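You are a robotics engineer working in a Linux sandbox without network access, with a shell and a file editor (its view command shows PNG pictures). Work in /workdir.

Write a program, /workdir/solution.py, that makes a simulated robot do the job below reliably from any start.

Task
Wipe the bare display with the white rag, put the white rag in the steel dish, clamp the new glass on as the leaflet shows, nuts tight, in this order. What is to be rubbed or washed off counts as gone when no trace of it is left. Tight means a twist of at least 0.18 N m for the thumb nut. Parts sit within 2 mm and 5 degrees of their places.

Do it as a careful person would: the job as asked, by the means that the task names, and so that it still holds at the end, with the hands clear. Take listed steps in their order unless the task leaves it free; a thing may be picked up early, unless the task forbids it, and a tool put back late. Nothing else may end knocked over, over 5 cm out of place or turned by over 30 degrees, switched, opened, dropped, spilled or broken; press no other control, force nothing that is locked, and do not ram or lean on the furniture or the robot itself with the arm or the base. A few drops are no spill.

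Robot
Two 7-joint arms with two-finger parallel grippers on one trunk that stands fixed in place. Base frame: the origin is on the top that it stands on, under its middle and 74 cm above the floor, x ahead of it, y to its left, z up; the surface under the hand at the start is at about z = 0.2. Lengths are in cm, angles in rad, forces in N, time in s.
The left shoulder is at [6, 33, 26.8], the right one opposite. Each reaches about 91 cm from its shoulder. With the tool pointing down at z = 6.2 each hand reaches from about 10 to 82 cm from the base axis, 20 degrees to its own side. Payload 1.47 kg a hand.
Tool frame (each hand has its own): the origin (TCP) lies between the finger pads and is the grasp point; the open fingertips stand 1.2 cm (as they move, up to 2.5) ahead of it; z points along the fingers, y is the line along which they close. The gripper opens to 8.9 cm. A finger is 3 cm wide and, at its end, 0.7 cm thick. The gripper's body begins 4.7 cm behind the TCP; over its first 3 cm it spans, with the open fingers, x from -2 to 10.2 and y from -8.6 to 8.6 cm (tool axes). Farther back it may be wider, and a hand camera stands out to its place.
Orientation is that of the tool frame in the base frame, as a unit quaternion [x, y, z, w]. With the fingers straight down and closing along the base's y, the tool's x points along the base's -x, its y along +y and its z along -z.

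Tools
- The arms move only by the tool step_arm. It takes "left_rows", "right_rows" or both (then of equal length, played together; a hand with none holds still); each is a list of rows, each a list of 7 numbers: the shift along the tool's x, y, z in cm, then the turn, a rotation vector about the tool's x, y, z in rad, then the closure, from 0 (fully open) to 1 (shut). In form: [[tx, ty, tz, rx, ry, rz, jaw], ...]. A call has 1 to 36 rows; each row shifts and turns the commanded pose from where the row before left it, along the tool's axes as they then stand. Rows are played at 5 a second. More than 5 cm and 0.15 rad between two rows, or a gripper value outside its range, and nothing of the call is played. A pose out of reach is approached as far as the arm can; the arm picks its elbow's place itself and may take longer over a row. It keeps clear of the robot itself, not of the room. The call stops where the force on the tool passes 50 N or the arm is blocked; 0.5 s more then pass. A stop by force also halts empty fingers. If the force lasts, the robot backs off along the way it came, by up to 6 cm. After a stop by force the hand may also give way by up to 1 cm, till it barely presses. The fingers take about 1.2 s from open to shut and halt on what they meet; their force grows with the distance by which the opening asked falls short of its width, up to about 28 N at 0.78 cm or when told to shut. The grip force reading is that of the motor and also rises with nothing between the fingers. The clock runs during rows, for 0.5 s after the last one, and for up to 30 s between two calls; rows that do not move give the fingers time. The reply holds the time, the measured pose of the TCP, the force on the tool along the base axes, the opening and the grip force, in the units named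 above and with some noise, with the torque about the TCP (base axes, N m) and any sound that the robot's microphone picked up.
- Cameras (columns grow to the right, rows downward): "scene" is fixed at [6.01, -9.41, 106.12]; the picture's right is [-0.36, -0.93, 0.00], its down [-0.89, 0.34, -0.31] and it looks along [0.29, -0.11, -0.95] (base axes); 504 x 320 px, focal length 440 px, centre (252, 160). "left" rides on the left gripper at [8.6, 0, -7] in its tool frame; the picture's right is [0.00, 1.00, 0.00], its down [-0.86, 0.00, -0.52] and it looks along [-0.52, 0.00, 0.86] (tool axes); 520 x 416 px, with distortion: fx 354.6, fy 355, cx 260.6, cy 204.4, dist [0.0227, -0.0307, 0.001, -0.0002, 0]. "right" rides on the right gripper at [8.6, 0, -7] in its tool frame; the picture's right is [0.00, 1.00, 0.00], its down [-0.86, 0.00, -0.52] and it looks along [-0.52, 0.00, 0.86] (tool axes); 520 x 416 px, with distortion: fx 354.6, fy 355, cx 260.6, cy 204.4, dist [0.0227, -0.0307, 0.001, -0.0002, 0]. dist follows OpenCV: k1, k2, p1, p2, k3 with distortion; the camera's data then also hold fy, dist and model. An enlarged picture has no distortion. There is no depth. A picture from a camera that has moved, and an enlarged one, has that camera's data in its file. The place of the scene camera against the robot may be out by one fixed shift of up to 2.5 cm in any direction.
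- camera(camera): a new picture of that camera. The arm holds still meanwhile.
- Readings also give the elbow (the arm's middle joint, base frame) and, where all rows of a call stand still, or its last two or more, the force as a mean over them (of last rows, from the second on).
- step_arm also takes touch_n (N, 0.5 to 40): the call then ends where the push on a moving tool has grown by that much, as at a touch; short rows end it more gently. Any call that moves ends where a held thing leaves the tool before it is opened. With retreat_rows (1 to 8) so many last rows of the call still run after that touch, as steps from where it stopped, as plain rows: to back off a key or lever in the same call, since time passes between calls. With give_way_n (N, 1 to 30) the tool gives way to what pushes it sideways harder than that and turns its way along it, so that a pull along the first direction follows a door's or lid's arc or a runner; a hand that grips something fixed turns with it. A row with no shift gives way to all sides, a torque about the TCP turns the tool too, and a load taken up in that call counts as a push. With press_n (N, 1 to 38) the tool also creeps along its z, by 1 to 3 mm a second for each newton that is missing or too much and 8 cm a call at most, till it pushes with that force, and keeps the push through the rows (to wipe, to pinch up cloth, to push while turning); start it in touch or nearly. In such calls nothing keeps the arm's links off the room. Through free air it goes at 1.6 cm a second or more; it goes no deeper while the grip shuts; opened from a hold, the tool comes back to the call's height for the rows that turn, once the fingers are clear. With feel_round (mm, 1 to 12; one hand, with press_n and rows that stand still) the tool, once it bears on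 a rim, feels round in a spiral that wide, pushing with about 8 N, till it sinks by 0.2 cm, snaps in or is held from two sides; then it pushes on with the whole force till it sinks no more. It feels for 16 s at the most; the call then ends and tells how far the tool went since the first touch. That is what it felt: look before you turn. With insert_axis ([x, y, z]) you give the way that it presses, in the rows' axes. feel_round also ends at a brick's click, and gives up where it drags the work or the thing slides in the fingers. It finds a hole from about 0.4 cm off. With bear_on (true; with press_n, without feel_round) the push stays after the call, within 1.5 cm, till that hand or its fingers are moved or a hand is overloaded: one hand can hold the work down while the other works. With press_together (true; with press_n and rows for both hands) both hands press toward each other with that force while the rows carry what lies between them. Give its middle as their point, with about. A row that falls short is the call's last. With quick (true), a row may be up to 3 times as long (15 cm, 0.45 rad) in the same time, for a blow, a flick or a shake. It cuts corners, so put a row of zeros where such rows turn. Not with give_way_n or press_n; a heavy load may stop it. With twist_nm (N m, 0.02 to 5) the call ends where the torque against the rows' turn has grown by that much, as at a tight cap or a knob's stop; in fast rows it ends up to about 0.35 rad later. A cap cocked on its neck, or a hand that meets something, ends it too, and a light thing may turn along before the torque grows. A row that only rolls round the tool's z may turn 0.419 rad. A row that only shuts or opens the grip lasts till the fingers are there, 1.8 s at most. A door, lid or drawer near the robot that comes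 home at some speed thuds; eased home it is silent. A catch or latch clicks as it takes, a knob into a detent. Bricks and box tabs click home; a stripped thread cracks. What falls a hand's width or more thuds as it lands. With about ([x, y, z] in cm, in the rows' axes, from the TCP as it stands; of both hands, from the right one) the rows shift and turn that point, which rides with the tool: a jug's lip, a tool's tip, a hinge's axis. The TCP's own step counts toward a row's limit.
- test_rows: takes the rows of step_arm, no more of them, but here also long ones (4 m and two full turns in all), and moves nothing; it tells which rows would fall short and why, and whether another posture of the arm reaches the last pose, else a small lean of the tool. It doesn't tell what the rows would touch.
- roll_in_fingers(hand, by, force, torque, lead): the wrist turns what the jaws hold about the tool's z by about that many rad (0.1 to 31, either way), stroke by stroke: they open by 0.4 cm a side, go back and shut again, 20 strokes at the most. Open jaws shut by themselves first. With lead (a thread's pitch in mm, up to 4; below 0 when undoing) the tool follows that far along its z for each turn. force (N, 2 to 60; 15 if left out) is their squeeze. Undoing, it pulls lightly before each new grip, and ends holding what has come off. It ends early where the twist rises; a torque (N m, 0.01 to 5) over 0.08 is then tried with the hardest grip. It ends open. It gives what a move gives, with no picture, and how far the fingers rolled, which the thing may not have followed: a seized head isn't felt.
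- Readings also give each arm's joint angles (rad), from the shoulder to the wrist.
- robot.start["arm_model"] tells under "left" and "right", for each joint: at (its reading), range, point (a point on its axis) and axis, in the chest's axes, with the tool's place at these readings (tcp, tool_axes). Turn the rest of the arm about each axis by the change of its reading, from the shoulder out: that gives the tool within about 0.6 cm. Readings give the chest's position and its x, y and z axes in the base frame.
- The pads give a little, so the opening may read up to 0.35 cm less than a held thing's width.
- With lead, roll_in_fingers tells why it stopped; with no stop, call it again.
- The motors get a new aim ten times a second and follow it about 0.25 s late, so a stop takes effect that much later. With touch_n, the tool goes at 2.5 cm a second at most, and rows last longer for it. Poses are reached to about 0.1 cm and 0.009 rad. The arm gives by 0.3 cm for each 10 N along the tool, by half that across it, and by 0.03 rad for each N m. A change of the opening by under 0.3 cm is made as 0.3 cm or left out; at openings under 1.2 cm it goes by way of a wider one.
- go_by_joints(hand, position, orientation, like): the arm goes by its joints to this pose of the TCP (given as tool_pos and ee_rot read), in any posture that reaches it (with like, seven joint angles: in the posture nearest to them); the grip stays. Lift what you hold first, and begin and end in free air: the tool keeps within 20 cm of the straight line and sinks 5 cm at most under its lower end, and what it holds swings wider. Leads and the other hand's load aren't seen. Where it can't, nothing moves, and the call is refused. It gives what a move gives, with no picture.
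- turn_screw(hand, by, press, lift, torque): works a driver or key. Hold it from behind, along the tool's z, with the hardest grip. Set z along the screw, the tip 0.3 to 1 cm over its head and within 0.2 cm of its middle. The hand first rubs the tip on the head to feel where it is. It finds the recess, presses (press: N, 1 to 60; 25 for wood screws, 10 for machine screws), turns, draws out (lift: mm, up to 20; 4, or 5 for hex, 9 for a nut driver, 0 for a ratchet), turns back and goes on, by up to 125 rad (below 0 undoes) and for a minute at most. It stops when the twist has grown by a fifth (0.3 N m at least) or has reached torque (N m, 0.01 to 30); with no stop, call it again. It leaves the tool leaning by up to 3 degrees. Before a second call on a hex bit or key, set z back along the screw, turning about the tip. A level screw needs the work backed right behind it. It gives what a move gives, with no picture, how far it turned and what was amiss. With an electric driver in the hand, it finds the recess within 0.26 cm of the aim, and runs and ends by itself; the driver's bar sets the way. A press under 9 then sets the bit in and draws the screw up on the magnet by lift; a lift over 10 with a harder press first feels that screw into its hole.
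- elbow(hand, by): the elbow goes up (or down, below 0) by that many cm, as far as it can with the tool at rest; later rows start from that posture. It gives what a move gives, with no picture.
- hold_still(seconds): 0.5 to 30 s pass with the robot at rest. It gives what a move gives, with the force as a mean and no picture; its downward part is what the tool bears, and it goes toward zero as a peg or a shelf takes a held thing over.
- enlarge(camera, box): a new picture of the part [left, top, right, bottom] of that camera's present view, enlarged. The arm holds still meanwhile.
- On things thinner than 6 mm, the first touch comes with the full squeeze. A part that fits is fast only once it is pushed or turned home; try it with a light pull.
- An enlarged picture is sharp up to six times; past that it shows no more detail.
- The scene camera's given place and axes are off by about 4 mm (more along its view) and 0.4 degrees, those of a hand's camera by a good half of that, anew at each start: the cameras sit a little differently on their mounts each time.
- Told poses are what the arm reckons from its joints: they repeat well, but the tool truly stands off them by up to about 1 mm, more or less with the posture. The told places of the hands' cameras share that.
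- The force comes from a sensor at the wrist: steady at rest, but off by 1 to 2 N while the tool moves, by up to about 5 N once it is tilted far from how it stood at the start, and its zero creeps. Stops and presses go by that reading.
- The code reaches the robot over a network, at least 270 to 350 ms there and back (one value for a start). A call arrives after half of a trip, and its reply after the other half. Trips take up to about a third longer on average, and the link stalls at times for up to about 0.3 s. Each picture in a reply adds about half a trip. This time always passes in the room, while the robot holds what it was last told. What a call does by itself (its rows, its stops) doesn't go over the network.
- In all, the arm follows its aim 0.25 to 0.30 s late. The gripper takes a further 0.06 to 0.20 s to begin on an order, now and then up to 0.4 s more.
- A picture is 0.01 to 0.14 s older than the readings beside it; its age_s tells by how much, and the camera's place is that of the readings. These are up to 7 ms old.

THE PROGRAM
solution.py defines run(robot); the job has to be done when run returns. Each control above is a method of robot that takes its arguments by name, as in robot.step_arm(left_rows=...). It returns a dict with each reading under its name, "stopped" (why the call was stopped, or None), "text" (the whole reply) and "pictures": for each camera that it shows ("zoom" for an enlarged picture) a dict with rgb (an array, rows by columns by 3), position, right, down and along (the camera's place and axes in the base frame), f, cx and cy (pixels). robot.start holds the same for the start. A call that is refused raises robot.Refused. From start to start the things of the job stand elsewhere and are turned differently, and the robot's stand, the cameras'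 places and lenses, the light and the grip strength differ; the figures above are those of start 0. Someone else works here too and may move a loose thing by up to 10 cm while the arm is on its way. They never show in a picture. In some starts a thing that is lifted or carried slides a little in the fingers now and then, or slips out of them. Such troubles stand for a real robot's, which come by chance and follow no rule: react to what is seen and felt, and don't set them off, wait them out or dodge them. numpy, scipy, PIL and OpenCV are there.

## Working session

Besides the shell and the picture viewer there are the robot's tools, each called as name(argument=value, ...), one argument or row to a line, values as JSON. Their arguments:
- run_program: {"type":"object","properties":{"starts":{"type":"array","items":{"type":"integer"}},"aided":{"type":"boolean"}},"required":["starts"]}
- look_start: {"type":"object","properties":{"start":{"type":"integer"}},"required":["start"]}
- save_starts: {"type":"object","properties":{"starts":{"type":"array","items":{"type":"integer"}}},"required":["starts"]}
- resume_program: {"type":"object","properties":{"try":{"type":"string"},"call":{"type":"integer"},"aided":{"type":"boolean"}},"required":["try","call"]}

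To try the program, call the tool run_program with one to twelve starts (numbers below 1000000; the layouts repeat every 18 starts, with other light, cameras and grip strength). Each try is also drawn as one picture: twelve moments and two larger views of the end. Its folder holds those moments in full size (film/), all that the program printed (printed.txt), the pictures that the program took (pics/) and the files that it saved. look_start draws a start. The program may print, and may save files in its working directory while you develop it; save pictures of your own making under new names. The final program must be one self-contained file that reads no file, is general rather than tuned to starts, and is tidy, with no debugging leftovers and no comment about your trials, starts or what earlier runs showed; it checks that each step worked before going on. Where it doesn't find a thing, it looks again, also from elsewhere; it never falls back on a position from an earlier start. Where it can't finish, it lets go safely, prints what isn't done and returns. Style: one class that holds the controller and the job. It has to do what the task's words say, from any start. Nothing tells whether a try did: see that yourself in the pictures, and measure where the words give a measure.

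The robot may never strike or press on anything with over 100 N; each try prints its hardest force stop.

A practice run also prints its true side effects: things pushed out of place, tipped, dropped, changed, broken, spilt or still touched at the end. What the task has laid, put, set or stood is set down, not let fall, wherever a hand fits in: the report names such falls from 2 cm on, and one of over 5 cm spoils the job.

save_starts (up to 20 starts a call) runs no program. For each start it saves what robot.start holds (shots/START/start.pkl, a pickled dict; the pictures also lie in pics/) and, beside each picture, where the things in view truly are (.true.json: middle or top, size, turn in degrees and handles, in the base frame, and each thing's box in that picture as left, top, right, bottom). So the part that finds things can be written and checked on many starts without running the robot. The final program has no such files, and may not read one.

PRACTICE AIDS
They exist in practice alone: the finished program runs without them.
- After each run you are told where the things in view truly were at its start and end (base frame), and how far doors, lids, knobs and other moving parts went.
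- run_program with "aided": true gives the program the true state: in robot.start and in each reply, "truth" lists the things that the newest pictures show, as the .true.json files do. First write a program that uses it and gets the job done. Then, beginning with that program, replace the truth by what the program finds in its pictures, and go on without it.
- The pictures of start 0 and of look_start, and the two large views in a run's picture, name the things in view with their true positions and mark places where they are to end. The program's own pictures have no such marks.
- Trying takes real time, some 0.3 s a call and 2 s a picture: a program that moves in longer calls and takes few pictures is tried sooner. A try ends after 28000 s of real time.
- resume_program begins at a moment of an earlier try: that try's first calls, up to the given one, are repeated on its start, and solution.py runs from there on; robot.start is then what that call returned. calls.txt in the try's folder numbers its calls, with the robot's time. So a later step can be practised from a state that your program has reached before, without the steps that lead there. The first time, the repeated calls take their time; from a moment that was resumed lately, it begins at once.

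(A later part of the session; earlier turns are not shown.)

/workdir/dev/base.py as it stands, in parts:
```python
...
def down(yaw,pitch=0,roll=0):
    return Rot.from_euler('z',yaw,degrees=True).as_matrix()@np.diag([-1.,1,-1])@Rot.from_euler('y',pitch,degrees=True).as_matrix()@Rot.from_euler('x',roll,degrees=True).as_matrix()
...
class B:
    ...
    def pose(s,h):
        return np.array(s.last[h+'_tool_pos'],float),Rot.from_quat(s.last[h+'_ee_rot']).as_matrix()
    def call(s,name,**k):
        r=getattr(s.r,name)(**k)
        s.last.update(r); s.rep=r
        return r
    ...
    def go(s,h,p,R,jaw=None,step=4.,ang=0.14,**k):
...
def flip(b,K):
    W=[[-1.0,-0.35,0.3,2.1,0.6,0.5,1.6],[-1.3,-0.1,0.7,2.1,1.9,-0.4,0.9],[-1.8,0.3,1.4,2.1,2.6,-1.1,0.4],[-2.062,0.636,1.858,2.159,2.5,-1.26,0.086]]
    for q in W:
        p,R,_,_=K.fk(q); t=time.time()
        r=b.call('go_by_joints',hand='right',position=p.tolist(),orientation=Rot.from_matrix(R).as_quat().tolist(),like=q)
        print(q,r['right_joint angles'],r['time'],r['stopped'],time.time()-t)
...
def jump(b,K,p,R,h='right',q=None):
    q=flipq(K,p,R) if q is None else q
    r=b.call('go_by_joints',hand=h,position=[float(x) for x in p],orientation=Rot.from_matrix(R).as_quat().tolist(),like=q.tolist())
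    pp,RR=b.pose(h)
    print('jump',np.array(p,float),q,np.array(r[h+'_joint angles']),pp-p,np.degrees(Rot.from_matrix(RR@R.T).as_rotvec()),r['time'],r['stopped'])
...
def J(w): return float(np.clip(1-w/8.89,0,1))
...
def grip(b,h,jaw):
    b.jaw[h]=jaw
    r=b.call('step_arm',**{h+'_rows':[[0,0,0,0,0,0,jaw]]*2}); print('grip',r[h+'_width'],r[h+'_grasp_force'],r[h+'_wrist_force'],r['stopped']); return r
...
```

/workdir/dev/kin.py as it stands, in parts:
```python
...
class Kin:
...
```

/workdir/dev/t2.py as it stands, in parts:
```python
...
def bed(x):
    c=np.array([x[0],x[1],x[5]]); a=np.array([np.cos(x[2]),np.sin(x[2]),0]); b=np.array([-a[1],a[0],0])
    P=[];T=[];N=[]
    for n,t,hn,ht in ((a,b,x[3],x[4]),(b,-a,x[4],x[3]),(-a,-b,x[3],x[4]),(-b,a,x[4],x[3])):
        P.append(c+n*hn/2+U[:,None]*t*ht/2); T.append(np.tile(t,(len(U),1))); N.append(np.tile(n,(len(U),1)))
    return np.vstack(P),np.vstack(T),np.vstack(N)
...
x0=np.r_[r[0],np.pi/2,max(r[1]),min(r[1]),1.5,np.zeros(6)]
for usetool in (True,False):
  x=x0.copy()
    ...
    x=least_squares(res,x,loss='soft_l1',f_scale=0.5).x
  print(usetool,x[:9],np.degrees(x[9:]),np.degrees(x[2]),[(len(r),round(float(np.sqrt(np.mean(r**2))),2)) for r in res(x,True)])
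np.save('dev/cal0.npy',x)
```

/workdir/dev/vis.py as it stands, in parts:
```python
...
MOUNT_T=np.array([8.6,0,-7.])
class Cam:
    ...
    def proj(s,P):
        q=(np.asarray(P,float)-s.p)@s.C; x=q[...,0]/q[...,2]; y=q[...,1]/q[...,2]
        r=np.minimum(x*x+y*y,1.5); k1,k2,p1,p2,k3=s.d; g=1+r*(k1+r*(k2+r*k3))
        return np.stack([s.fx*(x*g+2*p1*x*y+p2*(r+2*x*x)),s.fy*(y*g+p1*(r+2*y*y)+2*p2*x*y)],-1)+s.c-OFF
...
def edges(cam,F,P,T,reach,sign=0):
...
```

resume_program(
  try="008_start0",
  call=32,
  aided=true,
)

```text
start 0: the program ran to its end; ended at 113 s after 38 calls; force stops 0; side effects: gp rag is still touched; picture: runs/009_start0/film.png
truly, at the start (base frame, cm): white rag middle [38.9, -31.4, 1.5], its own corners [[40.5, -28.7, 2.2], [41.4, -29.4, 1.6], [41.2, -29.4, 1.0], [39.9, -29.1, 0.5]], 31% lying open; bare display middle [25.2, -6.4, 1.5], turned -3.0 degrees; dish top [41.5, -19.8, 0.6], turned -90.0 degrees; end guide middle [29.3, -68.9, 0.7], turned 98.0 degrees; cover glass middle [25.8, 4.6, 1.4], turned -3.0 degrees; silicone pad middle [39.5, -45.8, 0.6], turned 40.0 degrees; pressure plate middle [19.2, -51.3, 0.6], turned 13.0 degrees; nylon washer middle [39.6, -36.8, 0.5], turned -12.0 degrees; nylon washer middle [34.6, -54.9, 0.5], turned 113.0 degrees; thumb nut middle [47.2, -4.2, 0.9], turned 62.0 degrees; thumb nut middle [42.7, 9.1, 0.9], turned -75.0 degrees; steel dish middle [41.5, -19.8, 1.3], turned -90.0 degrees; glass rest middle [25.6, -0.4, 0.8], turned -93.0 degrees; leaflet middle [61.4, -36.8, 13.5], turned -101.0 degrees; stock carton middle [65.1, 26.4, 7.5], turned 3.0 degrees; stock carton middle [65.3, 26.7, 4.5], turned 0.0 degrees
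truly, at the end (base frame, cm): white rag middle [33.3, -6.9, 14.6], its own corners [[35.8, -7.3, 16.5], [35.0, -7.3, 13.9], [34.8, -7.4, 13.1], [35.5, -7.5, 12.7]], 9% lying open; bare display middle [25.2, -6.4, 1.5], turned -3.0 degrees; dish top [41.5, -19.8, 0.6], turned -90.0 degrees; end guide middle [29.3, -68.9, 0.7], turned 98.0 degrees; cover glass middle [25.8, 4.6, 1.4], turned -3.0 degrees; silicone pad middle [39.5, -45.8, 0.6], turned 40.0 degrees; pressure plate middle [19.2, -51.3, 0.6], turned 13.0 degrees; nylon washer middle [39.6, -36.8, 0.5], turned -12.0 degrees; thumb nut middle [47.2, -4.2, 0.9], turned 62.0 degrees; thumb nut middle [42.7, 9.1, 0.9], turned -75.0 degrees; glass rest middle [25.6, -0.4, 0.8], turned -93.0 degrees; steel dish middle [41.5, -19.8, 1.3], turned -90.0 degrees; stock carton middle [65.1, 26.4, 7.5], turned 3.0 degrees; stock carton middle [65.3, 26.7, 4.5], turned 0.0 degrees; stock carton middle [65.5, 27.0, 1.5], turned -2.0 degrees; leaflet middle [61.4, -36.8, 13.5], turned -101.0 degrees
-1.1, 4.8] [-0.03, 0.04, 0.11] 0.92
None [28.39, -7.18, 4.81] [0.1, 0.8, 3.0] [0.03, -0.02, 0.11] 0.92
None [26.48, -7.0, 4.78] [1.0, -0.5, 4.9] [-0.02, -0.05, 0.11] 0.92
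None [25.28, -6.37, 4.77] [0.9, -1.0, 5.1] [0.02, 0.01, 0.12] 0.92
go right [25.28 -6.37  9.77] err [-0.1  -0.03 -0.16] [-0.003 -0.115  0.021] F [0.2, 0.2, -0.7] w 0.92 t 76.5 q [-0.009, 0.428, 1.175, 2.218, 2.594, -0.827, 1.576]
go right [29.195 -6.609 12.   ] err [-0.035  0.029 -0.04 ] [ 0.115 -0.003  0.021] F [0.0, 0.4, 0.0] w 0.92 t 77.7 q [-0.08, 0.469, 1.178, 2.105, 2.592, -0.923, 1.461]
go right [25.2 -6.4 12. ] err [ 0.05 -0.02  0.07] [-0.003 -0.115  0.021] F [-0.2, 0.1, -0.2] w 0.92 t 79.3 q [-0.077, 0.387, 1.236, 2.189, 2.66, -0.88, 1.51]
go right [33.189 -6.819 16.   ] err [ 0.091  0.029 -0.03 ] [-0.217  0.464 -0.093] F [-0.2, 0.3, -0.6] w 0.92 t 81.3 q [-0.124, 0.511, 1.18, 1.932, 2.606, -1.072, 1.34]
go right [25.2 -6.4  6. ] err [-0.05 -0.01 -0.08] [ 0.     0.    -0.093] F [0.2, 0.0, -0.2] w 0.92 t 83.6 q [0.113, 0.478, 1.047, 2.25, 2.51, -0.744, 1.655]
STOP stopped in row 2 (right hand): the force on the tool changed by as much as was asked; the commanded pose now lies on the row's line, as far along as the tool got
go right [25.2 -6.4  4.1] err [0.02 0.04 0.77] [ 0.     0.    -0.093] F [0.5, 0.3, 1.3] w 0.92 t 85.3 q [0.147, 0.496, 1.012, 2.255, 2.482, -0.721, 1.682]
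None [22.11, -4.74, 4.77] [0.1, -0.8, 3.6] [-0.04, -0.01, 0.1] 0.92
None [21.92, -7.44, 4.76] [0.3, 1.0, 3.7] [-0.01, 0.03, 0.09] 0.92
None [24.42, -6.57, 4.73] [-0.9, 0.2, 3.3] [0.0, 0.04, 0.09] 0.92
None [28.05, -5.63, 4.74] [-0.5, -0.9, 3.6] [0.0, 0.01, 0.1] 0.92
None [28.34, -7.09, 4.74] [-0.1, 1.4, 3.9] [-0.02, -0.01, 0.1] 0.92
None [26.49, -6.92, 4.71] [0.9, 0.1, 4.2] [-0.02, -0.06, 0.1] 0.92
None [25.25, -6.28, 4.71] [1.5, -0.4, 5.0] [-0.06, 0.02, 0.1] 0.92
go right [25.25 -6.28  9.71] err [-0.05 -0.07 -0.14] [ 0.112 -0.118  0.136] F [0.1, 0.1, -0.4] w 0.92 t 107.3 q [0.035, 0.398, 1.112, 2.211, 2.641, -0.81, 1.525]
go right [29.195 -6.609 12.   ] err [-0.005 -0.021 -0.02 ] [-0.22   0.35  -0.208] F [0.0, 0.2, -0.6] w 0.92 t 108.7 q [-0.04, 0.442, 1.114, 2.091, 2.644, -0.915, 1.41]
go right [25.2 -6.4 12. ] err [ 0.01  0.02 -0.05] [ 0.106 -0.347  0.021] F [0.4, -0.1, -0.4] w 0.92 t 110.3 q [-0.031, 0.347, 1.169, 2.189, 2.709, -0.857, 1.461]
go right [33.189 -6.819 16.   ] err [-0.039 -0.031  0.04 ] [0.009 0.344 0.25 ] F [0.2, 0.1, -0.1] w 0.92 t 112.3 q [-0.099, 0.466, 1.124, 1.937, 2.66, -1.047, 1.286]
```

```bash
cd /workdir; d=$(ls -d runs/* | tail -1); cat > dev/t3.py <<'EOF'
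import sys,glob; sys.path.insert(0,'dev')
from vis import *
x=np.load('dev/cal0.npy')
def ortho(cam,z,c,yaw,half,s=36):
    u=np.arange(-half[0],half[0],1/s); v=np.arange(-half[1],half[1],1/s); a=np.radians(yaw)
    G=np.stack(np.broadcast_arrays(c[0]+u[None]*np.cos(a)+v[:,None]*np.sin(a),c[1]+u[None]*np.sin(a)-v[:,None]*np.cos(a),z),-1)
    m=cam.proj(G).astype(np.float32)
    return cv2.remap(cam.rgb,m[...,0],m[...,1],cv2.INTER_CUBIC)
rows=[]
for t in range(3):
    rows.append(np.hstack([ortho(Cam(pickle.load(open(f'{sys.argv[1]}/v_w{t}_{k}.pkl','rb')),x[6:]),1.6,(25.1,-6.4),-3,(7,3.5)) for k in range(3)]))
cv2.imwrite('dev/m.png',np.clip(np.vstack(rows)*5.,0,255).astype(np.uint8)[...,::-1])
EOF
python3 dev/t3.py $d
```

```text
(no output)
```

View /workdir/dev/m.png

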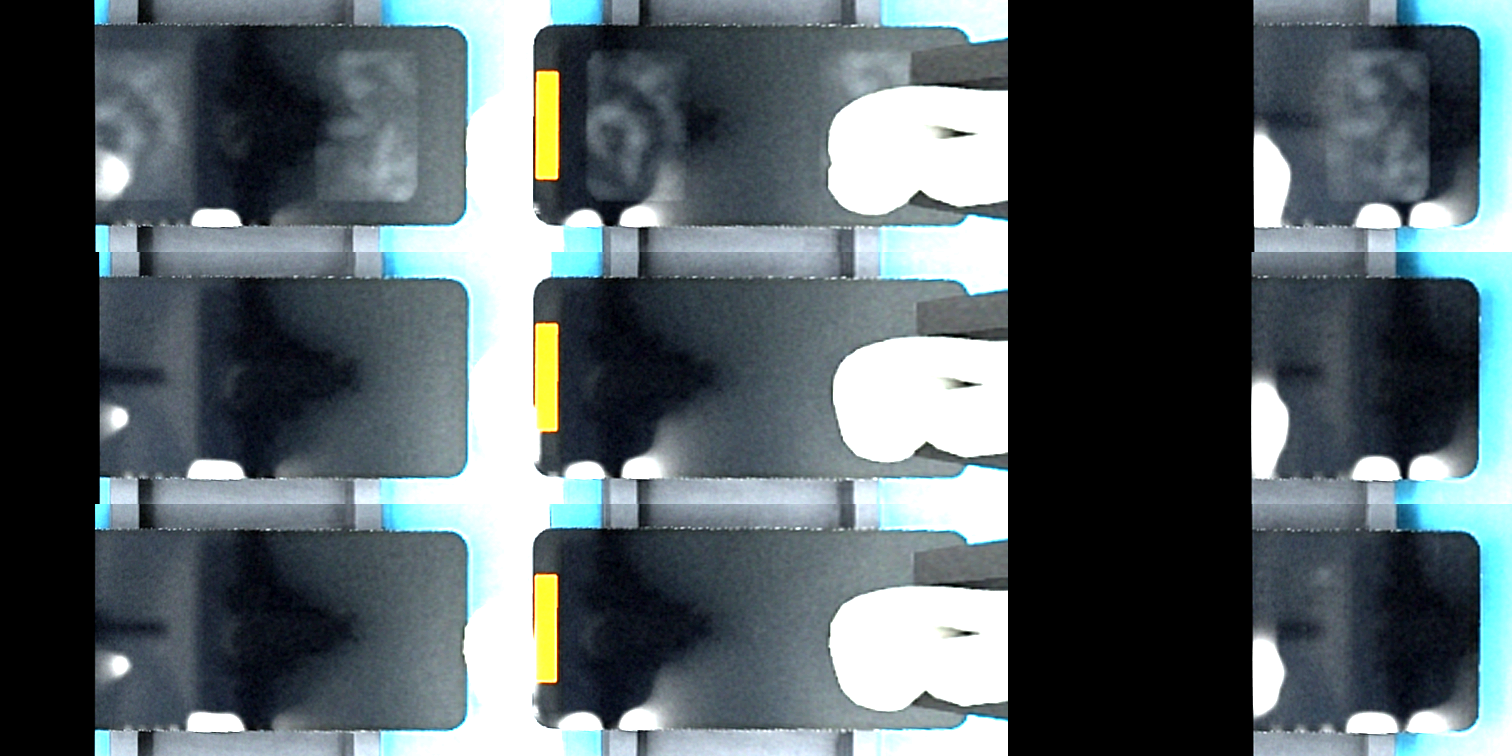

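```bash
cd /workdir; cat >> dev/t2.py <<'EOF'
    
def single(p,fix,usetool,x):
    x=x.copy()
    for reach in (10,5,3):
        cam=Cam(p,fix,usetool); f=p['rgb'].astype(float); F=f[...,0]-f[...,1]
        P,T,N=bed(x); e,n,g,ok=edges(cam,F,P,T,reach); ok&=g>20; ok&=((cam.p-P)*N).sum(1)<0.5
        if ok.sum()<20: return None
        x[:2]=least_squares(lambda y:np.r_[((cam.proj(bed(np.r_[y,x[2:]])[0])-e)*n).sum(1)[ok],(y-x[:2])*0.01],x[:2],loss='soft_l1',f_scale=.5).x
    return x[:2]
for run,n in (('003',9),('005',14)):
  for k in range(n):
    p=pickle.load(open(f'runs/{run}_start0/v_jig{k}.pkl','rb'))
    t,R=p['tool']
    print(run,k,single(p,X[True][6:],True,X[True]),single(p,X[False][6:],False,X[False]),p['position']-t-R@MOUNT_T)
EOF
sed -i 's/^for usetool in/X={}\nfor usetool in/; s/^  print(usetool,/  X[usetool]=x; print(usetool,/' dev/t2.py; python3 dev/t2.py
```

```text
((27.966922760009766, -25.037343978881836), (11.068733215332031, 4.463980197906494), 89.7235107421875)
True [ 28.01  -24.992   1.571  11.178   4.58    1.5     0.125   0.016  -0.002] [-0.135  0.021 -0.142] 89.9960464437897 [(55, 0.33), (57, 0.21), (57, 0.31), (57, 0.28), (15, 0.19), (38, 0.36), (57, 1.2), (57, 0.2), (37, 0.21), (14, 0.82), (43, 0.64), (57, 0.34)]
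False [ 27.889 -24.998   1.571  11.188   4.578   1.521   0.161   0.047  -0.002] [-0.203 -0.041 -0.225] 90.03579101142454 [(55, 0.28), (57, 0.25), (57, 0.35), (57, 0.2), (15, 0.24), (38, 0.43), (57, 0.3), (57, 0.25), (37, 0.34), (14, 0.1), (43, 0.37), (57, 0.16)]
003 0 [ 27.93  -24.989] [ 27.883 -25.023] [-0.068 -0.05  -0.054]
003 1 [ 28.014 -25.054] [ 27.876 -24.991] [-0.055  0.013 -0.017]
003 2 [ 27.995 -24.992] [ 27.863 -25.015] [-0.112 -0.04   0.02 ]
003 3 None None [-0.04  -0.035  0.   ]
003 4 [ 27.987 -24.981] [ 27.857 -25.01 ] [-0.076 -0.05  -0.013]
003 5 [ 27.98  -24.962] [ 27.862 -24.932] [-0.05  -0.047  0.023]
003 6 [ 27.987 -24.992] [ 27.861 -24.926] [-0.05  -0.027  0.003]
003 7 [ 27.963 -24.978] [ 27.861 -24.959] [-0.03  -0.027 -0.007]
003 8 [ 27.994 -25.01 ] [ 27.845 -24.99 ] [-0.077 -0.017 -0.026]
005 0 None None [-0.122 -0.061 -0.001]
005 1 None None [-0.104 -0.035 -0.057]
005 2 [ 27.993 -25.013] [ 27.868 -25.007] [-0.054 -0.065  0.019]
005 3 [ 28.026 -24.985] [ 27.904 -25.011] [-0.046 -0.05   0.047]
005 4 [ 27.992 -24.994] [ 27.87  -25.003] [-0.138 -0.021 -0.005]
005 5 [ 27.98  -24.995] [ 27.904 -24.999] [-0.082 -0.04  -0.024]
005 6 None None [-0.082 -0.023 -0.034]
005 7 [ 28.001 -25.004] [ 27.866 -24.982] [-0.182 -0.003 -0.008]
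005 8 [ 28.044 -24.892] [ 27.901 -24.986] [-0.115 -0.04  -0.02 ]
005 9 [ 28.005 -25.018] [ 27.881 -24.965] [-0.104  0.05   0.052]
005 10 [ 28.006 -24.986] [ 27.867 -24.999] [-0.072 -0.053 -0.001]
005 11 None None [-0.026 -0.007  0.007]
005 12 [ 28.04  -24.992] [ 27.906 -25.004] [-0.132 -0.07   0.006]
005 13 [ 27.992 -24.976] [ 27.894 -24.983] [-0.12 -0.1  -0.01]
```

```bash
cd /workdir; cat > solution.py <<'EOF'
import sys; sys.path.insert(0,'/workdir/dev')
from base import *
from kin import Kin
def run(robot):
    b=B(robot)
    K=Kin(robot.start['arm_model']['right'])
    b.go('left',[30,22,22],down(-100,0))
    flip(b,K)
    jump(b,K,[28,-32,14],down(90))
    b.go('right',[28,-32,8],down(90))
    p0=np.array([28,-32,8.]); R0=down(90); cum=np.zeros(6)
    def st(d,n=1,**k):
        nonlocal cum
        cum=cum+np.array(d)*n
        r=b.call('step_arm',right_rows=[list(d)+[0]]*n,**k); p,R=b.pose('right')
        print(cum[:3],np.degrees(cum[5]).round(2),'err',R0.T@(p-p0)-cum[:3],np.degrees(Rot.from_matrix(R0.T@R).as_rotvec()-cum[3:]),r['time'])
    for i in range(2): st([0,0,0,0,0,0])
    for i in range(6): st([0.03,0,0,0,0,0])
    for i in range(6): st([-0.03,0,0,0,0,0])
    for i in range(3): st([0,0.05,0,0,0,0])
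    for i in range(3): st([0,-0.05,0,0,0,0])
    for i in range(3): st([0,0,0.3,0,0,0])
    st([0,0,-0.9,0,0,0])
    st([0,0,0.1,0,0,0],9)
    st([0,0,0,0,0,0],5)
    for i in range(3): st([0,0,0,0,0,0.003])
    for i in range(3): st([0,0,0,0,0,-0.003])
    for w in (8,7,6,5,4,3,2,1,0): grip(b,'right',J(w)); print(w)
EOF
```

```text
(no output)
```

run_program(
  starts=[0],
  aided=true,
)

```text
start 0: the program ran to its end; ended at 67 s after 48 calls; force stops 0; side effects: none; picture: runs/010_start0/film.png
truly, at the start (base frame, cm): white rag middle [38.9, -31.4, 1.5], its own corners [[40.5, -28.7, 2.2], [41.4, -29.4, 1.6], [41.2, -29.4, 1.0], [39.9, -29.1, 0.5]], 31% lying open; bare display middle [25.2, -6.4, 1.5], turned -3.0 degrees; dish top [41.5, -19.8, 0.6], turned -90.0 degrees; end guide middle [29.3, -68.9, 0.7], turned 98.0 degrees; cover glass middle [25.8, 4.6, 1.4], turned -3.0 degrees; silicone pad middle [39.5, -45.8, 0.6], turned 40.0 degrees; pressure plate middle [19.2, -51.3, 0.6], turned 13.0 degrees; nylon washer middle [39.6, -36.8, 0.5], turned -12.0 degrees; nylon washer middle [34.6, -54.9, 0.5], turned 113.0 degrees; thumb nut middle [47.2, -4.2, 0.9], turned 62.0 degrees; thumb nut middle [42.7, 9.1, 0.9], turned -75.0 degrees; steel dish middle [41.5, -19.8, 1.3], turned -90.0 degrees; glass rest middle [25.6, -0.4, 0.8], turned -93.0 degrees; leaflet middle [61.4, -36.8, 13.5], turned -101.0 degrees; stock carton middle [65.1, 26.4, 7.5], turned 3.0 degrees; stock carton middle [65.3, 26.7, 4.5], turned 0.0 degrees
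truly, at the end (base frame, cm): white rag middle [38.9, -31.4, 1.5], its own corners [[40.5, -28.7, 2.2], [41.4, -29.4, 1.6], [41.2, -29.4, 1.0], [39.9, -29.1, 0.5]], 31% lying open; bare display middle [25.2, -6.4, 1.5], turned -3.0 degrees; dish top [41.5, -19.8, 0.6], turned -90.0 degrees; end guide middle [29.3, -68.9, 0.7], turned 98.0 degrees; cover glass middle [25.8, 4.6, 1.4], turned -3.0 degrees; silicone pad middle [39.5, -45.8, 0.6], turned 40.0 degrees; pressure plate middle [19.2, -51.3, 0.6], turned 13.0 degrees; nylon washer middle [39.6, -36.8, 0.5], turned -12.0 degrees; thumb nut middle [47.2, -4.2, 0.9], turned 62.0 degrees; thumb nut middle [42.7, 9.1, 0.9], turned -75.0 degrees; steel dish middle [41.5, -19.8, 1.3], turned -90.0 degrees; glass rest middle [25.6, -0.4, 0.8], turned -93.0 degrees; leaflet middle [61.4, -36.8, 13.5], turned -101.0 degrees; stock carton middle [65.1, 26.4, 7.5], turned 3.0 degrees; stock carton middle [65.3, 26.7, 4.5], turned 0.0 degrees; stock carton middle [65.5, 27.0, 1.5], turned -2.0 degrees
62 -0.   ] 18.2
[0.03 0.   0.  ] 0.0 err [ 0.02 -0.04 -0.06] [ 0.     0.162 -0.   ] 19.2
[0.06 0.   0.  ] 0.0 err [ 0.04  0.04 -0.06] [ 0.     0.162 -0.   ] 20.3
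[0.09 0.   0.  ] 0.0 err [ 0.03  0.01 -0.07] [ 0.     0.162 -0.   ] 21.4
[0.12 0.   0.  ] 0.0 err [-0.    0.01 -0.07] [ 0.     0.162 -0.   ] 22.6
[0.15 0.   0.  ] 0.0 err [-0.03  0.01 -0.07] [ 0.     0.162 -0.   ] 23.6
[0.18 0.   0.  ] 0.0 err [ 0.09 -0.04 -0.06] [ 0.     0.162 -0.   ] 24.7
[0.15 0.   0.  ] 0.0 err [ 0.12 -0.03 -0.06] [ 0.     0.162 -0.   ] 25.8
[0.12 0.   0.  ] 0.0 err [ 0.01 -0.01 -0.06] [ 0.     0.162 -0.   ] 26.9
[0.09 0.   0.  ] 0.0 err [ 0.05 -0.02 -0.06] [ 0.     0.162 -0.   ] 27.9
[0.06 0.   0.  ] 0.0 err [ 0.08 -0.01 -0.06] [ 0.     0.162 -0.   ] 29.0
[0.03 0.   0.  ] 0.0 err [ 0.   -0.02 -0.05] [ 0.     0.162 -0.   ] 30.0
[0. 0. 0.] 0.0 err [ 0.03 -0.03 -0.05] [ 0.     0.162 -0.   ] 31.0
[0.   0.05 0.  ] 0.0 err [ 0.03 -0.08 -0.05] [ 0.     0.162 -0.   ] 32.1
[0.  0.1 0. ] 0.0 err [-0.02 -0.04 -0.06] [ 0.     0.162 -0.   ] 33.1
[0.   0.15 0.  ] 0.0 err [ 0.07 -0.05 -0.03] [ 0.     0.162 -0.   ] 34.2
[0.  0.1 0. ] 0.0 err [ 0.07  0.   -0.03] [ 0.     0.162 -0.   ] 35.3
[0.   0.05 0.  ] 0.0 err [ 0.02  0.01 -0.04] [ 0.     0.162 -0.   ] 36.3
[0. 0. 0.] 0.0 err [ 0.04 -0.03 -0.05] [ 0.     0.162 -0.   ] 37.4
[0.  0.  0.3] 0.0 err [ 0.03 -0.06  0.02] [ 0.     0.162 -0.   ] 38.5
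[0.  0.  0.6] 0.0 err [ 0.03 -0.07 -0.08] [ 0.     0.162 -0.   ] 39.6
[0.  0.  0.9] 0.0 err [ 0.07 -0.06 -0.02] [0.    0.162 0.162] 40.6
[ 0.  0. -0.] 0.0 err [ 0.06 -0.03 -0.03] [ 0.     0.162 -0.   ] 41.6
[0.  0.  0.9] 0.0 err [ 0.06 -0.04 -0.03] [ 0.     0.162 -0.   ] 44.2
[0.  0.  0.9] 0.0 err [ 0.04 -0.05 -0.04] [ 0.     0.162 -0.   ] 46.1
[0.  0.  0.9] 0.17 err [ 0.04 -0.05 -0.04] [ 0.     0.162 -0.172] 47.2
[0.  0.  0.9] 0.34 err [ 0.04 -0.05 -0.04] [ 0.     0.162 -0.344] 48.2
[0.  0.  0.9] 0.52 err [ 0.04 -0.05 -0.04] [ 0.     0.162 -0.516] 49.3
[0.  0.  0.9] 0.34 err [ 0.04 -0.05 -0.04] [ 0.     0.162 -0.344] 50.3
[0.  0.  0.9] 0.17 err [ 0.04 -0.05 -0.04] [ 0.     0.162 -0.172] 51.4
[0.  0.  0.9] 0.0 err [ 0.04 -0.05 -0.04] [ 0.     0.162 -0.   ] 52.4
grip 8.0 0.0 [-0.2, 0.1, -0.4] None
8
grip 6.99 0.2 [-0.1, 0.1, -0.4] None
7
grip 6.01 0.0 [-0.2, 0.0, -0.4] None
6
grip 5.01 0.1 [-0.2, 0.1, -0.3] None
5
grip 4.0 0.0 [-0.2, 0.0, -0.3] None
4
grip 3.0 0.0 [-0.1, -0.1, -0.3] None
3
grip 2.0 0.1 [-0.2, 0.1, -0.4] None
2
grip 1.0 0.0 [-0.2, 0.1, -0.2] None
1
grip 0.0 22.8 [0.0, 0.1, -0.1] None
0
```

```bash
cd /workdir; d=$(ls -d runs/* | tail -1); sed -n 7,26p $d/printed.txt
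```

```text
go right [ 28. -32.   8.] err [ 0.05 -0.06  0.04] [-0.081  0.081 -0.162] F [-0.2, 0.3, -0.5] w 8.88 t 16.1 q [-1.485, 0.552, 1.843, 2.669, 2.365, -0.806, -0.569]
[0. 0. 0.] 0.0 err [ 0.04 -0.04 -0.06] [ 0.     0.162 -0.   ] 17.1
[0. 0. 0.] 0.0 err [ 0.04 -0.04 -0.06] [ 0.     0.162 -0.   ] 18.2
[0.03 0.   0.  ] 0.0 err [ 0.02 -0.04 -0.06] [ 0.     0.162 -0.   ] 19.2
[0.06 0.   0.  ] 0.0 err [ 0.04  0.04 -0.06] [ 0.     0.162 -0.   ] 20.3
[0.09 0.   0.  ] 0.0 err [ 0.03  0.01 -0.07] [ 0.     0.162 -0.   ] 21.4
[0.12 0.   0.  ] 0.0 err [-0.    0.01 -0.07] [ 0.     0.162 -0.   ] 22.6
[0.15 0.   0.  ] 0.0 err [-0.03  0.01 -0.07] [ 0.     0.162 -0.   ] 23.6
[0.18 0.   0.  ] 0.0 err [ 0.09 -0.04 -0.06] [ 0.     0.162 -0.   ] 24.7
[0.15 0.   0.  ] 0.0 err [ 0.12 -0.03 -0.06] [ 0.     0.162 -0.   ] 25.8
[0.12 0.   0.  ] 0.0 err [ 0.01 -0.01 -0.06] [ 0.     0.162 -0.   ] 26.9
[0.09 0.   0.  ] 0.0 err [ 0.05 -0.02 -0.06] [ 0.     0.162 -0.   ] 27.9
[0.06 0.   0.  ] 0.0 err [ 0.08 -0.01 -0.06] [ 0.     0.162 -0.   ] 29.0
[0.03 0.   0.  ] 0.0 err [ 0.   -0.02 -0.05] [ 0.     0.162 -0.   ] 30.0
[0. 0. 0.] 0.0 err [ 0.03 -0.03 -0.05] [ 0.     0.162 -0.   ] 31.0
[0.   0.05 0.  ] 0.0 err [ 0.03 -0.08 -0.05] [ 0.     0.162 -0.   ] 32.1
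[0.  0.1 0. ] 0.0 err [-0.02 -0.04 -0.06] [ 0.     0.162 -0.   ] 33.1
[0.   0.15 0.  ] 0.0 err [ 0.07 -0.05 -0.03] [ 0.     0.162 -0.   ] 34.2
[0.  0.1 0. ] 0.0 err [ 0.07  0.   -0.03] [ 0.     0.162 -0.   ] 35.3
[0.   0.05 0.  ] 0.0 err [ 0.02  0.01 -0.04] [ 0.     0.162 -0.   ] 36.3
```

```bash
cd /workdir; ls; ls dev runs; cat dev/base.py dev/kin.py dev/vis.py
```

```text
dev
pics
runs
shots
solution.py
start0
dev:
__pycache__
base.py
cal0.npy
kin.py
m.png
m2.png
mont.py
t1.py
t2.py
t3.py
vis.py

runs:
002_start0
003_start0
004_start0
005_start0
006_start0
007_start0
008_start0
009_start0
010_start0
import numpy as np, cv2, pickle, os, time
from scipy.spatial.transform import Rotation as Rot
np.set_printoptions(precision=3,suppress=True,linewidth=200)
def down(yaw,pitch=0,roll=0):
    return Rot.from_euler('z',yaw,degrees=True).as_matrix()@np.diag([-1.,1,-1])@Rot.from_euler('y',pitch,degrees=True).as_matrix()@Rot.from_euler('x',roll,degrees=True).as_matrix()
def tip(w): return 1.2+np.sqrt(5.5**2-(3.5465-(8.89-w)/2)**2)-4.204
class B:
    def __init__(s,robot):
        s.r=robot; s.last=dict(robot.start); s.jaw={'left':0.,'right':0.}; s.n=0
    def pose(s,h):
        return np.array(s.last[h+'_tool_pos'],float),Rot.from_quat(s.last[h+'_ee_rot']).as_matrix()
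    def call(s,name,**k):
        r=getattr(s.r,name)(**k)
        s.last.update(r); s.rep=r
        return r
    def rows(s,h,p,R,jaw=None,step=4.,ang=0.14,frm=None):
        p0,R0=frm or s.pose(h); p=np.array(p,float)
        jaw=s.jaw[h] if jaw is None else jaw
        rv=Rot.from_matrix(R0.T@R).as_rotvec()
        n=int(max(1,np.ceil(np.linalg.norm(p-p0)/step),np.ceil(np.linalg.norm(rv)/ang)))
        out=[]
        for i in range(n):
            Ri=R0@Rot.from_rotvec(rv*i/n).as_matrix()
            out.append([float(x) for x in list(Ri.T@(p-p0)/n)+list(rv/n)+[jaw]])
        return out
    def go(s,h,p,R,jaw=None,step=4.,ang=0.14,**k):
        rows=s.rows(h,p,R,jaw,step,ang)
        if jaw is not None: s.jaw[h]=jaw
        for i in range(0,len(rows),36):
            r=s.call('step_arm',**{h+'_rows':rows[i:i+36]},**k)
            if r['stopped']: print('STOP',r['stopped']); break
        pp,RR=s.pose(h)
        print('go',h,np.array(p,float),'err',pp-p,np.degrees(Rot.from_matrix(RR@R.T).as_rotvec()),'F',r[h+'_wrist_force'],'w',r[h+'_width'],'t',r['time'],'q',r[h+'_joint angles'])
        return r
    def snap(s,h,tag,box=None):
        r=s.r.camera(camera=h) if box is None else s.r.enlarge(camera=h,box=box)
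        pic=dict(r['pictures'][h if box is None else 'zoom'])
        pic['tool']=s.pose(h) if h!='scene' else None
        pic['truth']=r.get('truth')
        pickle.dump(pic,open(f'v_{tag}.pkl','wb'))
        return pic
def flip(b,K):
    W=[[-1.0,-0.35,0.3,2.1,0.6,0.5,1.6],[-1.3,-0.1,0.7,2.1,1.9,-0.4,0.9],[-1.8,0.3,1.4,2.1,2.6,-1.1,0.4],[-2.062,0.636,1.858,2.159,2.5,-1.26,0.086]]
    for q in W:
        p,R,_,_=K.fk(q); t=time.time()
        r=b.call('go_by_joints',hand='right',position=p.tolist(),orientation=Rot.from_matrix(R).as_quat().tolist(),like=q)
        print(q,r['right_joint angles'],r['time'],r['stopped'],time.time()-t)
def flipq(K,p,R,j5=2.5):
    b=np.arctan2(p[1]+33,p[0]-6); q=np.array([b-1.5,0.5,1.5,2.4,2.5,-0.8,0])
    q=K.ik(np.array(p,float),R,q,fix=(4,j5))
    q[6]=(q[6]+np.pi)%(2*np.pi)-np.pi
    return q
def jump(b,K,p,R,h='right',q=None):
    q=flipq(K,p,R) if q is None else q
    r=b.call('go_by_joints',hand=h,position=[float(x) for x in p],orientation=Rot.from_matrix(R).as_quat().tolist(),like=q.tolist())
    pp,RR=b.pose(h)
    print('jump',np.array(p,float),q,np.array(r[h+'_joint angles']),pp-p,np.degrees(Rot.from_matrix(RR@R.T).as_rotvec()),r['time'],r['stopped'])
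def lookat(b,K,c,yaw,z,tag,zoom=None,pitch=0,back=4):
    R=down(yaw,pitch); p=np.array([c[0],c[1],z])-R[:,0]*back*np.array([1,1,0])
    p0,R0=b.pose('right'); b.go('right',[p0[0],p0[1],15],R0); jump(b,K,[p[0],p[1],15],R); b.go('right',p,R); pic=b.snap('right',tag)
    if zoom:
        from vis import Cam
        u=Cam(pic).proj(np.array(c)); w=520/zoom/2; h=416/zoom/2; u=np.clip(u,[w,h],[520-w,416-h])
        b.snap('right',tag+'z',[float(u[0]-w),float(u[1]-h),float(u[0]+w),float(u[1]+h)])
def J(w): return float(np.clip(1-w/8.89,0,1))
def truth(r,*names):
    return [{k:v for k,v in t.items() if k not in('size','corners')} for t in r.get('truth',[]) if t['name'] in names]
def grip(b,h,jaw):
    b.jaw[h]=jaw
    r=b.call('step_arm',**{h+'_rows':[[0,0,0,0,0,0,jaw]]*2}); print('grip',r[h+'_width'],r[h+'_grasp_force'],r[h+'_wrist_force'],r['stopped']); return r
def zoomat(b,h,c,zoom,tag):
    from vis import Cam
    pic=b.snap(h,tag); W,H=(504,320) if h=='scene' else (520,416)
    u=Cam(pic).proj(np.array(c,float)); w=W/zoom/2; hh=H/zoom/2; u=np.clip(u,[w,hh],[W-w,H-hh])
    return b.snap(h,tag+'z',[float(u[0]-w),float(u[1]-hh),float(u[0]+w),float(u[1]+hh)])
import numpy as np
from scipy.spatial.transform import Rotation as Rot
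from scipy.optimize import least_squares
class Kin:
    def __init__(s,m,chest=(0,0,26.8)):
        s.at=np.array(m['at']); s.rng=np.array(m['range']); s.pt=np.array(m['point'])+chest
        s.ax=np.array(m['axis']); s.ax/=np.linalg.norm(s.ax,axis=1)[:,None]
        s.tcp=np.array(m['tcp'])+chest; s.R=np.array(m['tool_axes']).T
    def fk(s,q):
        R=np.eye(3); t=np.zeros(3); P=[];A=[]
        for i in range(7):
            P.append(R@s.pt[i]+t); A.append(R@s.ax[i])
            Ri=Rot.from_rotvec(s.ax[i]*(q[i]-s.at[i])).as_matrix()
            t=t+R@(s.pt[i]-Ri@s.pt[i]); R=R@Ri
        return R@s.tcp+t,R@s.R,np.array(P),np.array(A)
    def ik(s,p,R,q0,w=0.02,fix=None):
        q=np.array(q0,float)
        for it in range(100):
            pp,RR,P,A=s.fk(q)
            e=np.r_[(p-pp)/20,Rot.from_matrix(R@RR.T).as_rotvec()]
            J=np.r_[np.cross(A,pp-P).T/20,A.T]
            if fix is not None:
                r=np.zeros(7); r[fix[0]]=1; J=np.r_[J,[r]]; e=np.r_[e,fix[1]-q[fix[0]]]
            if np.linalg.norm(e)<1e-4: return q
            d=np.linalg.solve(J.T@J+1e-4*np.eye(7),J.T@e)
            q=q+d*min(1,0.3/np.abs(d).max())
        return None
import numpy as np, cv2, pickle
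from scipy.spatial.transform import Rotation as Rot
from scipy.optimize import least_squares
from scipy.ndimage import map_coordinates
MOUNT_R=Rot.from_euler('xyz',[-31.15,0,90],degrees=True).as_matrix()
MOUNT_T=np.array([8.6,0,-7.])
class Cam:
    def __init__(s,pic,fix=np.zeros(6),usetool=False):
        s.pic=pic; s.rgb=pic['rgb']
        C=np.array([pic['right'],pic['down'],pic['along']]).T
        C=Rot.from_matrix(C).as_matrix(); p=np.array(pic['position'])
        if usetool:
            t,R=pic['tool']; C=R@MOUNT_R; p=t+R@MOUNT_T
        s.p=p+C@MOUNT_R.T@fix[:3]; s.C=C@Rot.from_rotvec(fix[3:6]).as_matrix()
        s.fx=pic['f']; s.fy=pic.get('fy',pic['f']); s.c=np.array([pic['cx'],pic['cy']]); s.d=np.array(pic.get('dist',np.zeros(5)))
    def proj(s,P):
        q=(np.asarray(P,float)-s.p)@s.C; x=q[...,0]/q[...,2]; y=q[...,1]/q[...,2]
        r=np.minimum(x*x+y*y,1.5); k1,k2,p1,p2,k3=s.d; g=1+r*(k1+r*(k2+r*k3))
        return np.stack([s.fx*(x*g+2*p1*x*y+p2*(r+2*x*x)),s.fy*(y*g+p1*(r+2*y*y)+2*p2*x*y)],-1)+s.c-OFF
    def ray(s,uv):
        K=np.array([[s.fx,0,s.c[0]],[0,s.fy,s.c[1]],[0,0,1]])
        n=cv2.undistortPoints((np.asarray(uv,float)+OFF).reshape(-1,1,2),K,s.d).reshape(-1,2)
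        return np.c_[n,np.ones(len(n))]@s.C.T
    def plane(s,uv,z):
        d=s.ray(uv); return s.p+d*((z-s.p[2])/d[:,2])[:,None]
OFF=0.5
def edges(cam,F,P,T,reach,sign=0):
    a=cam.proj(P); t=cam.proj(P+0.01*T)-a; t/=np.linalg.norm(t,axis=1)[:,None]; n=np.c_[t[:,1],-t[:,0]]
    s=np.arange(-reach-1,reach+1.01,0.25)
    pts=a[:,None]+s[None,:,None]*n[:,None]
    h,w=F.shape
    ok=((pts[...,0]>1)&(pts[...,0]<w-2)&(pts[...,1]>1)&(pts[...,1]<h-2)).all(1)
    v=sum(map_coordinates(F,[pts[...,1]+k*t[:,None,1],pts[...,0]+k*t[:,None,0]],order=1) for k in (-1,0,1))/3
    g=v[:,8:]-v[:,:-8]; g=np.abs(g) if sign==0 else g*sign
    i=g.argmax(1); ok&=(i>1)&(i<g.shape[1]-2); i=np.clip(i,2,g.shape[1]-3); r=np.arange(len(i))
    d=(g[r,i-2]-g[r,i+2])/(2*(g[r,i-2]-2*g[r,i]+g[r,i+2])-1e-9)*0.5
    return a+(s[4:-4][i]+d)[:,None]*n,n,g[r,i],ok
```

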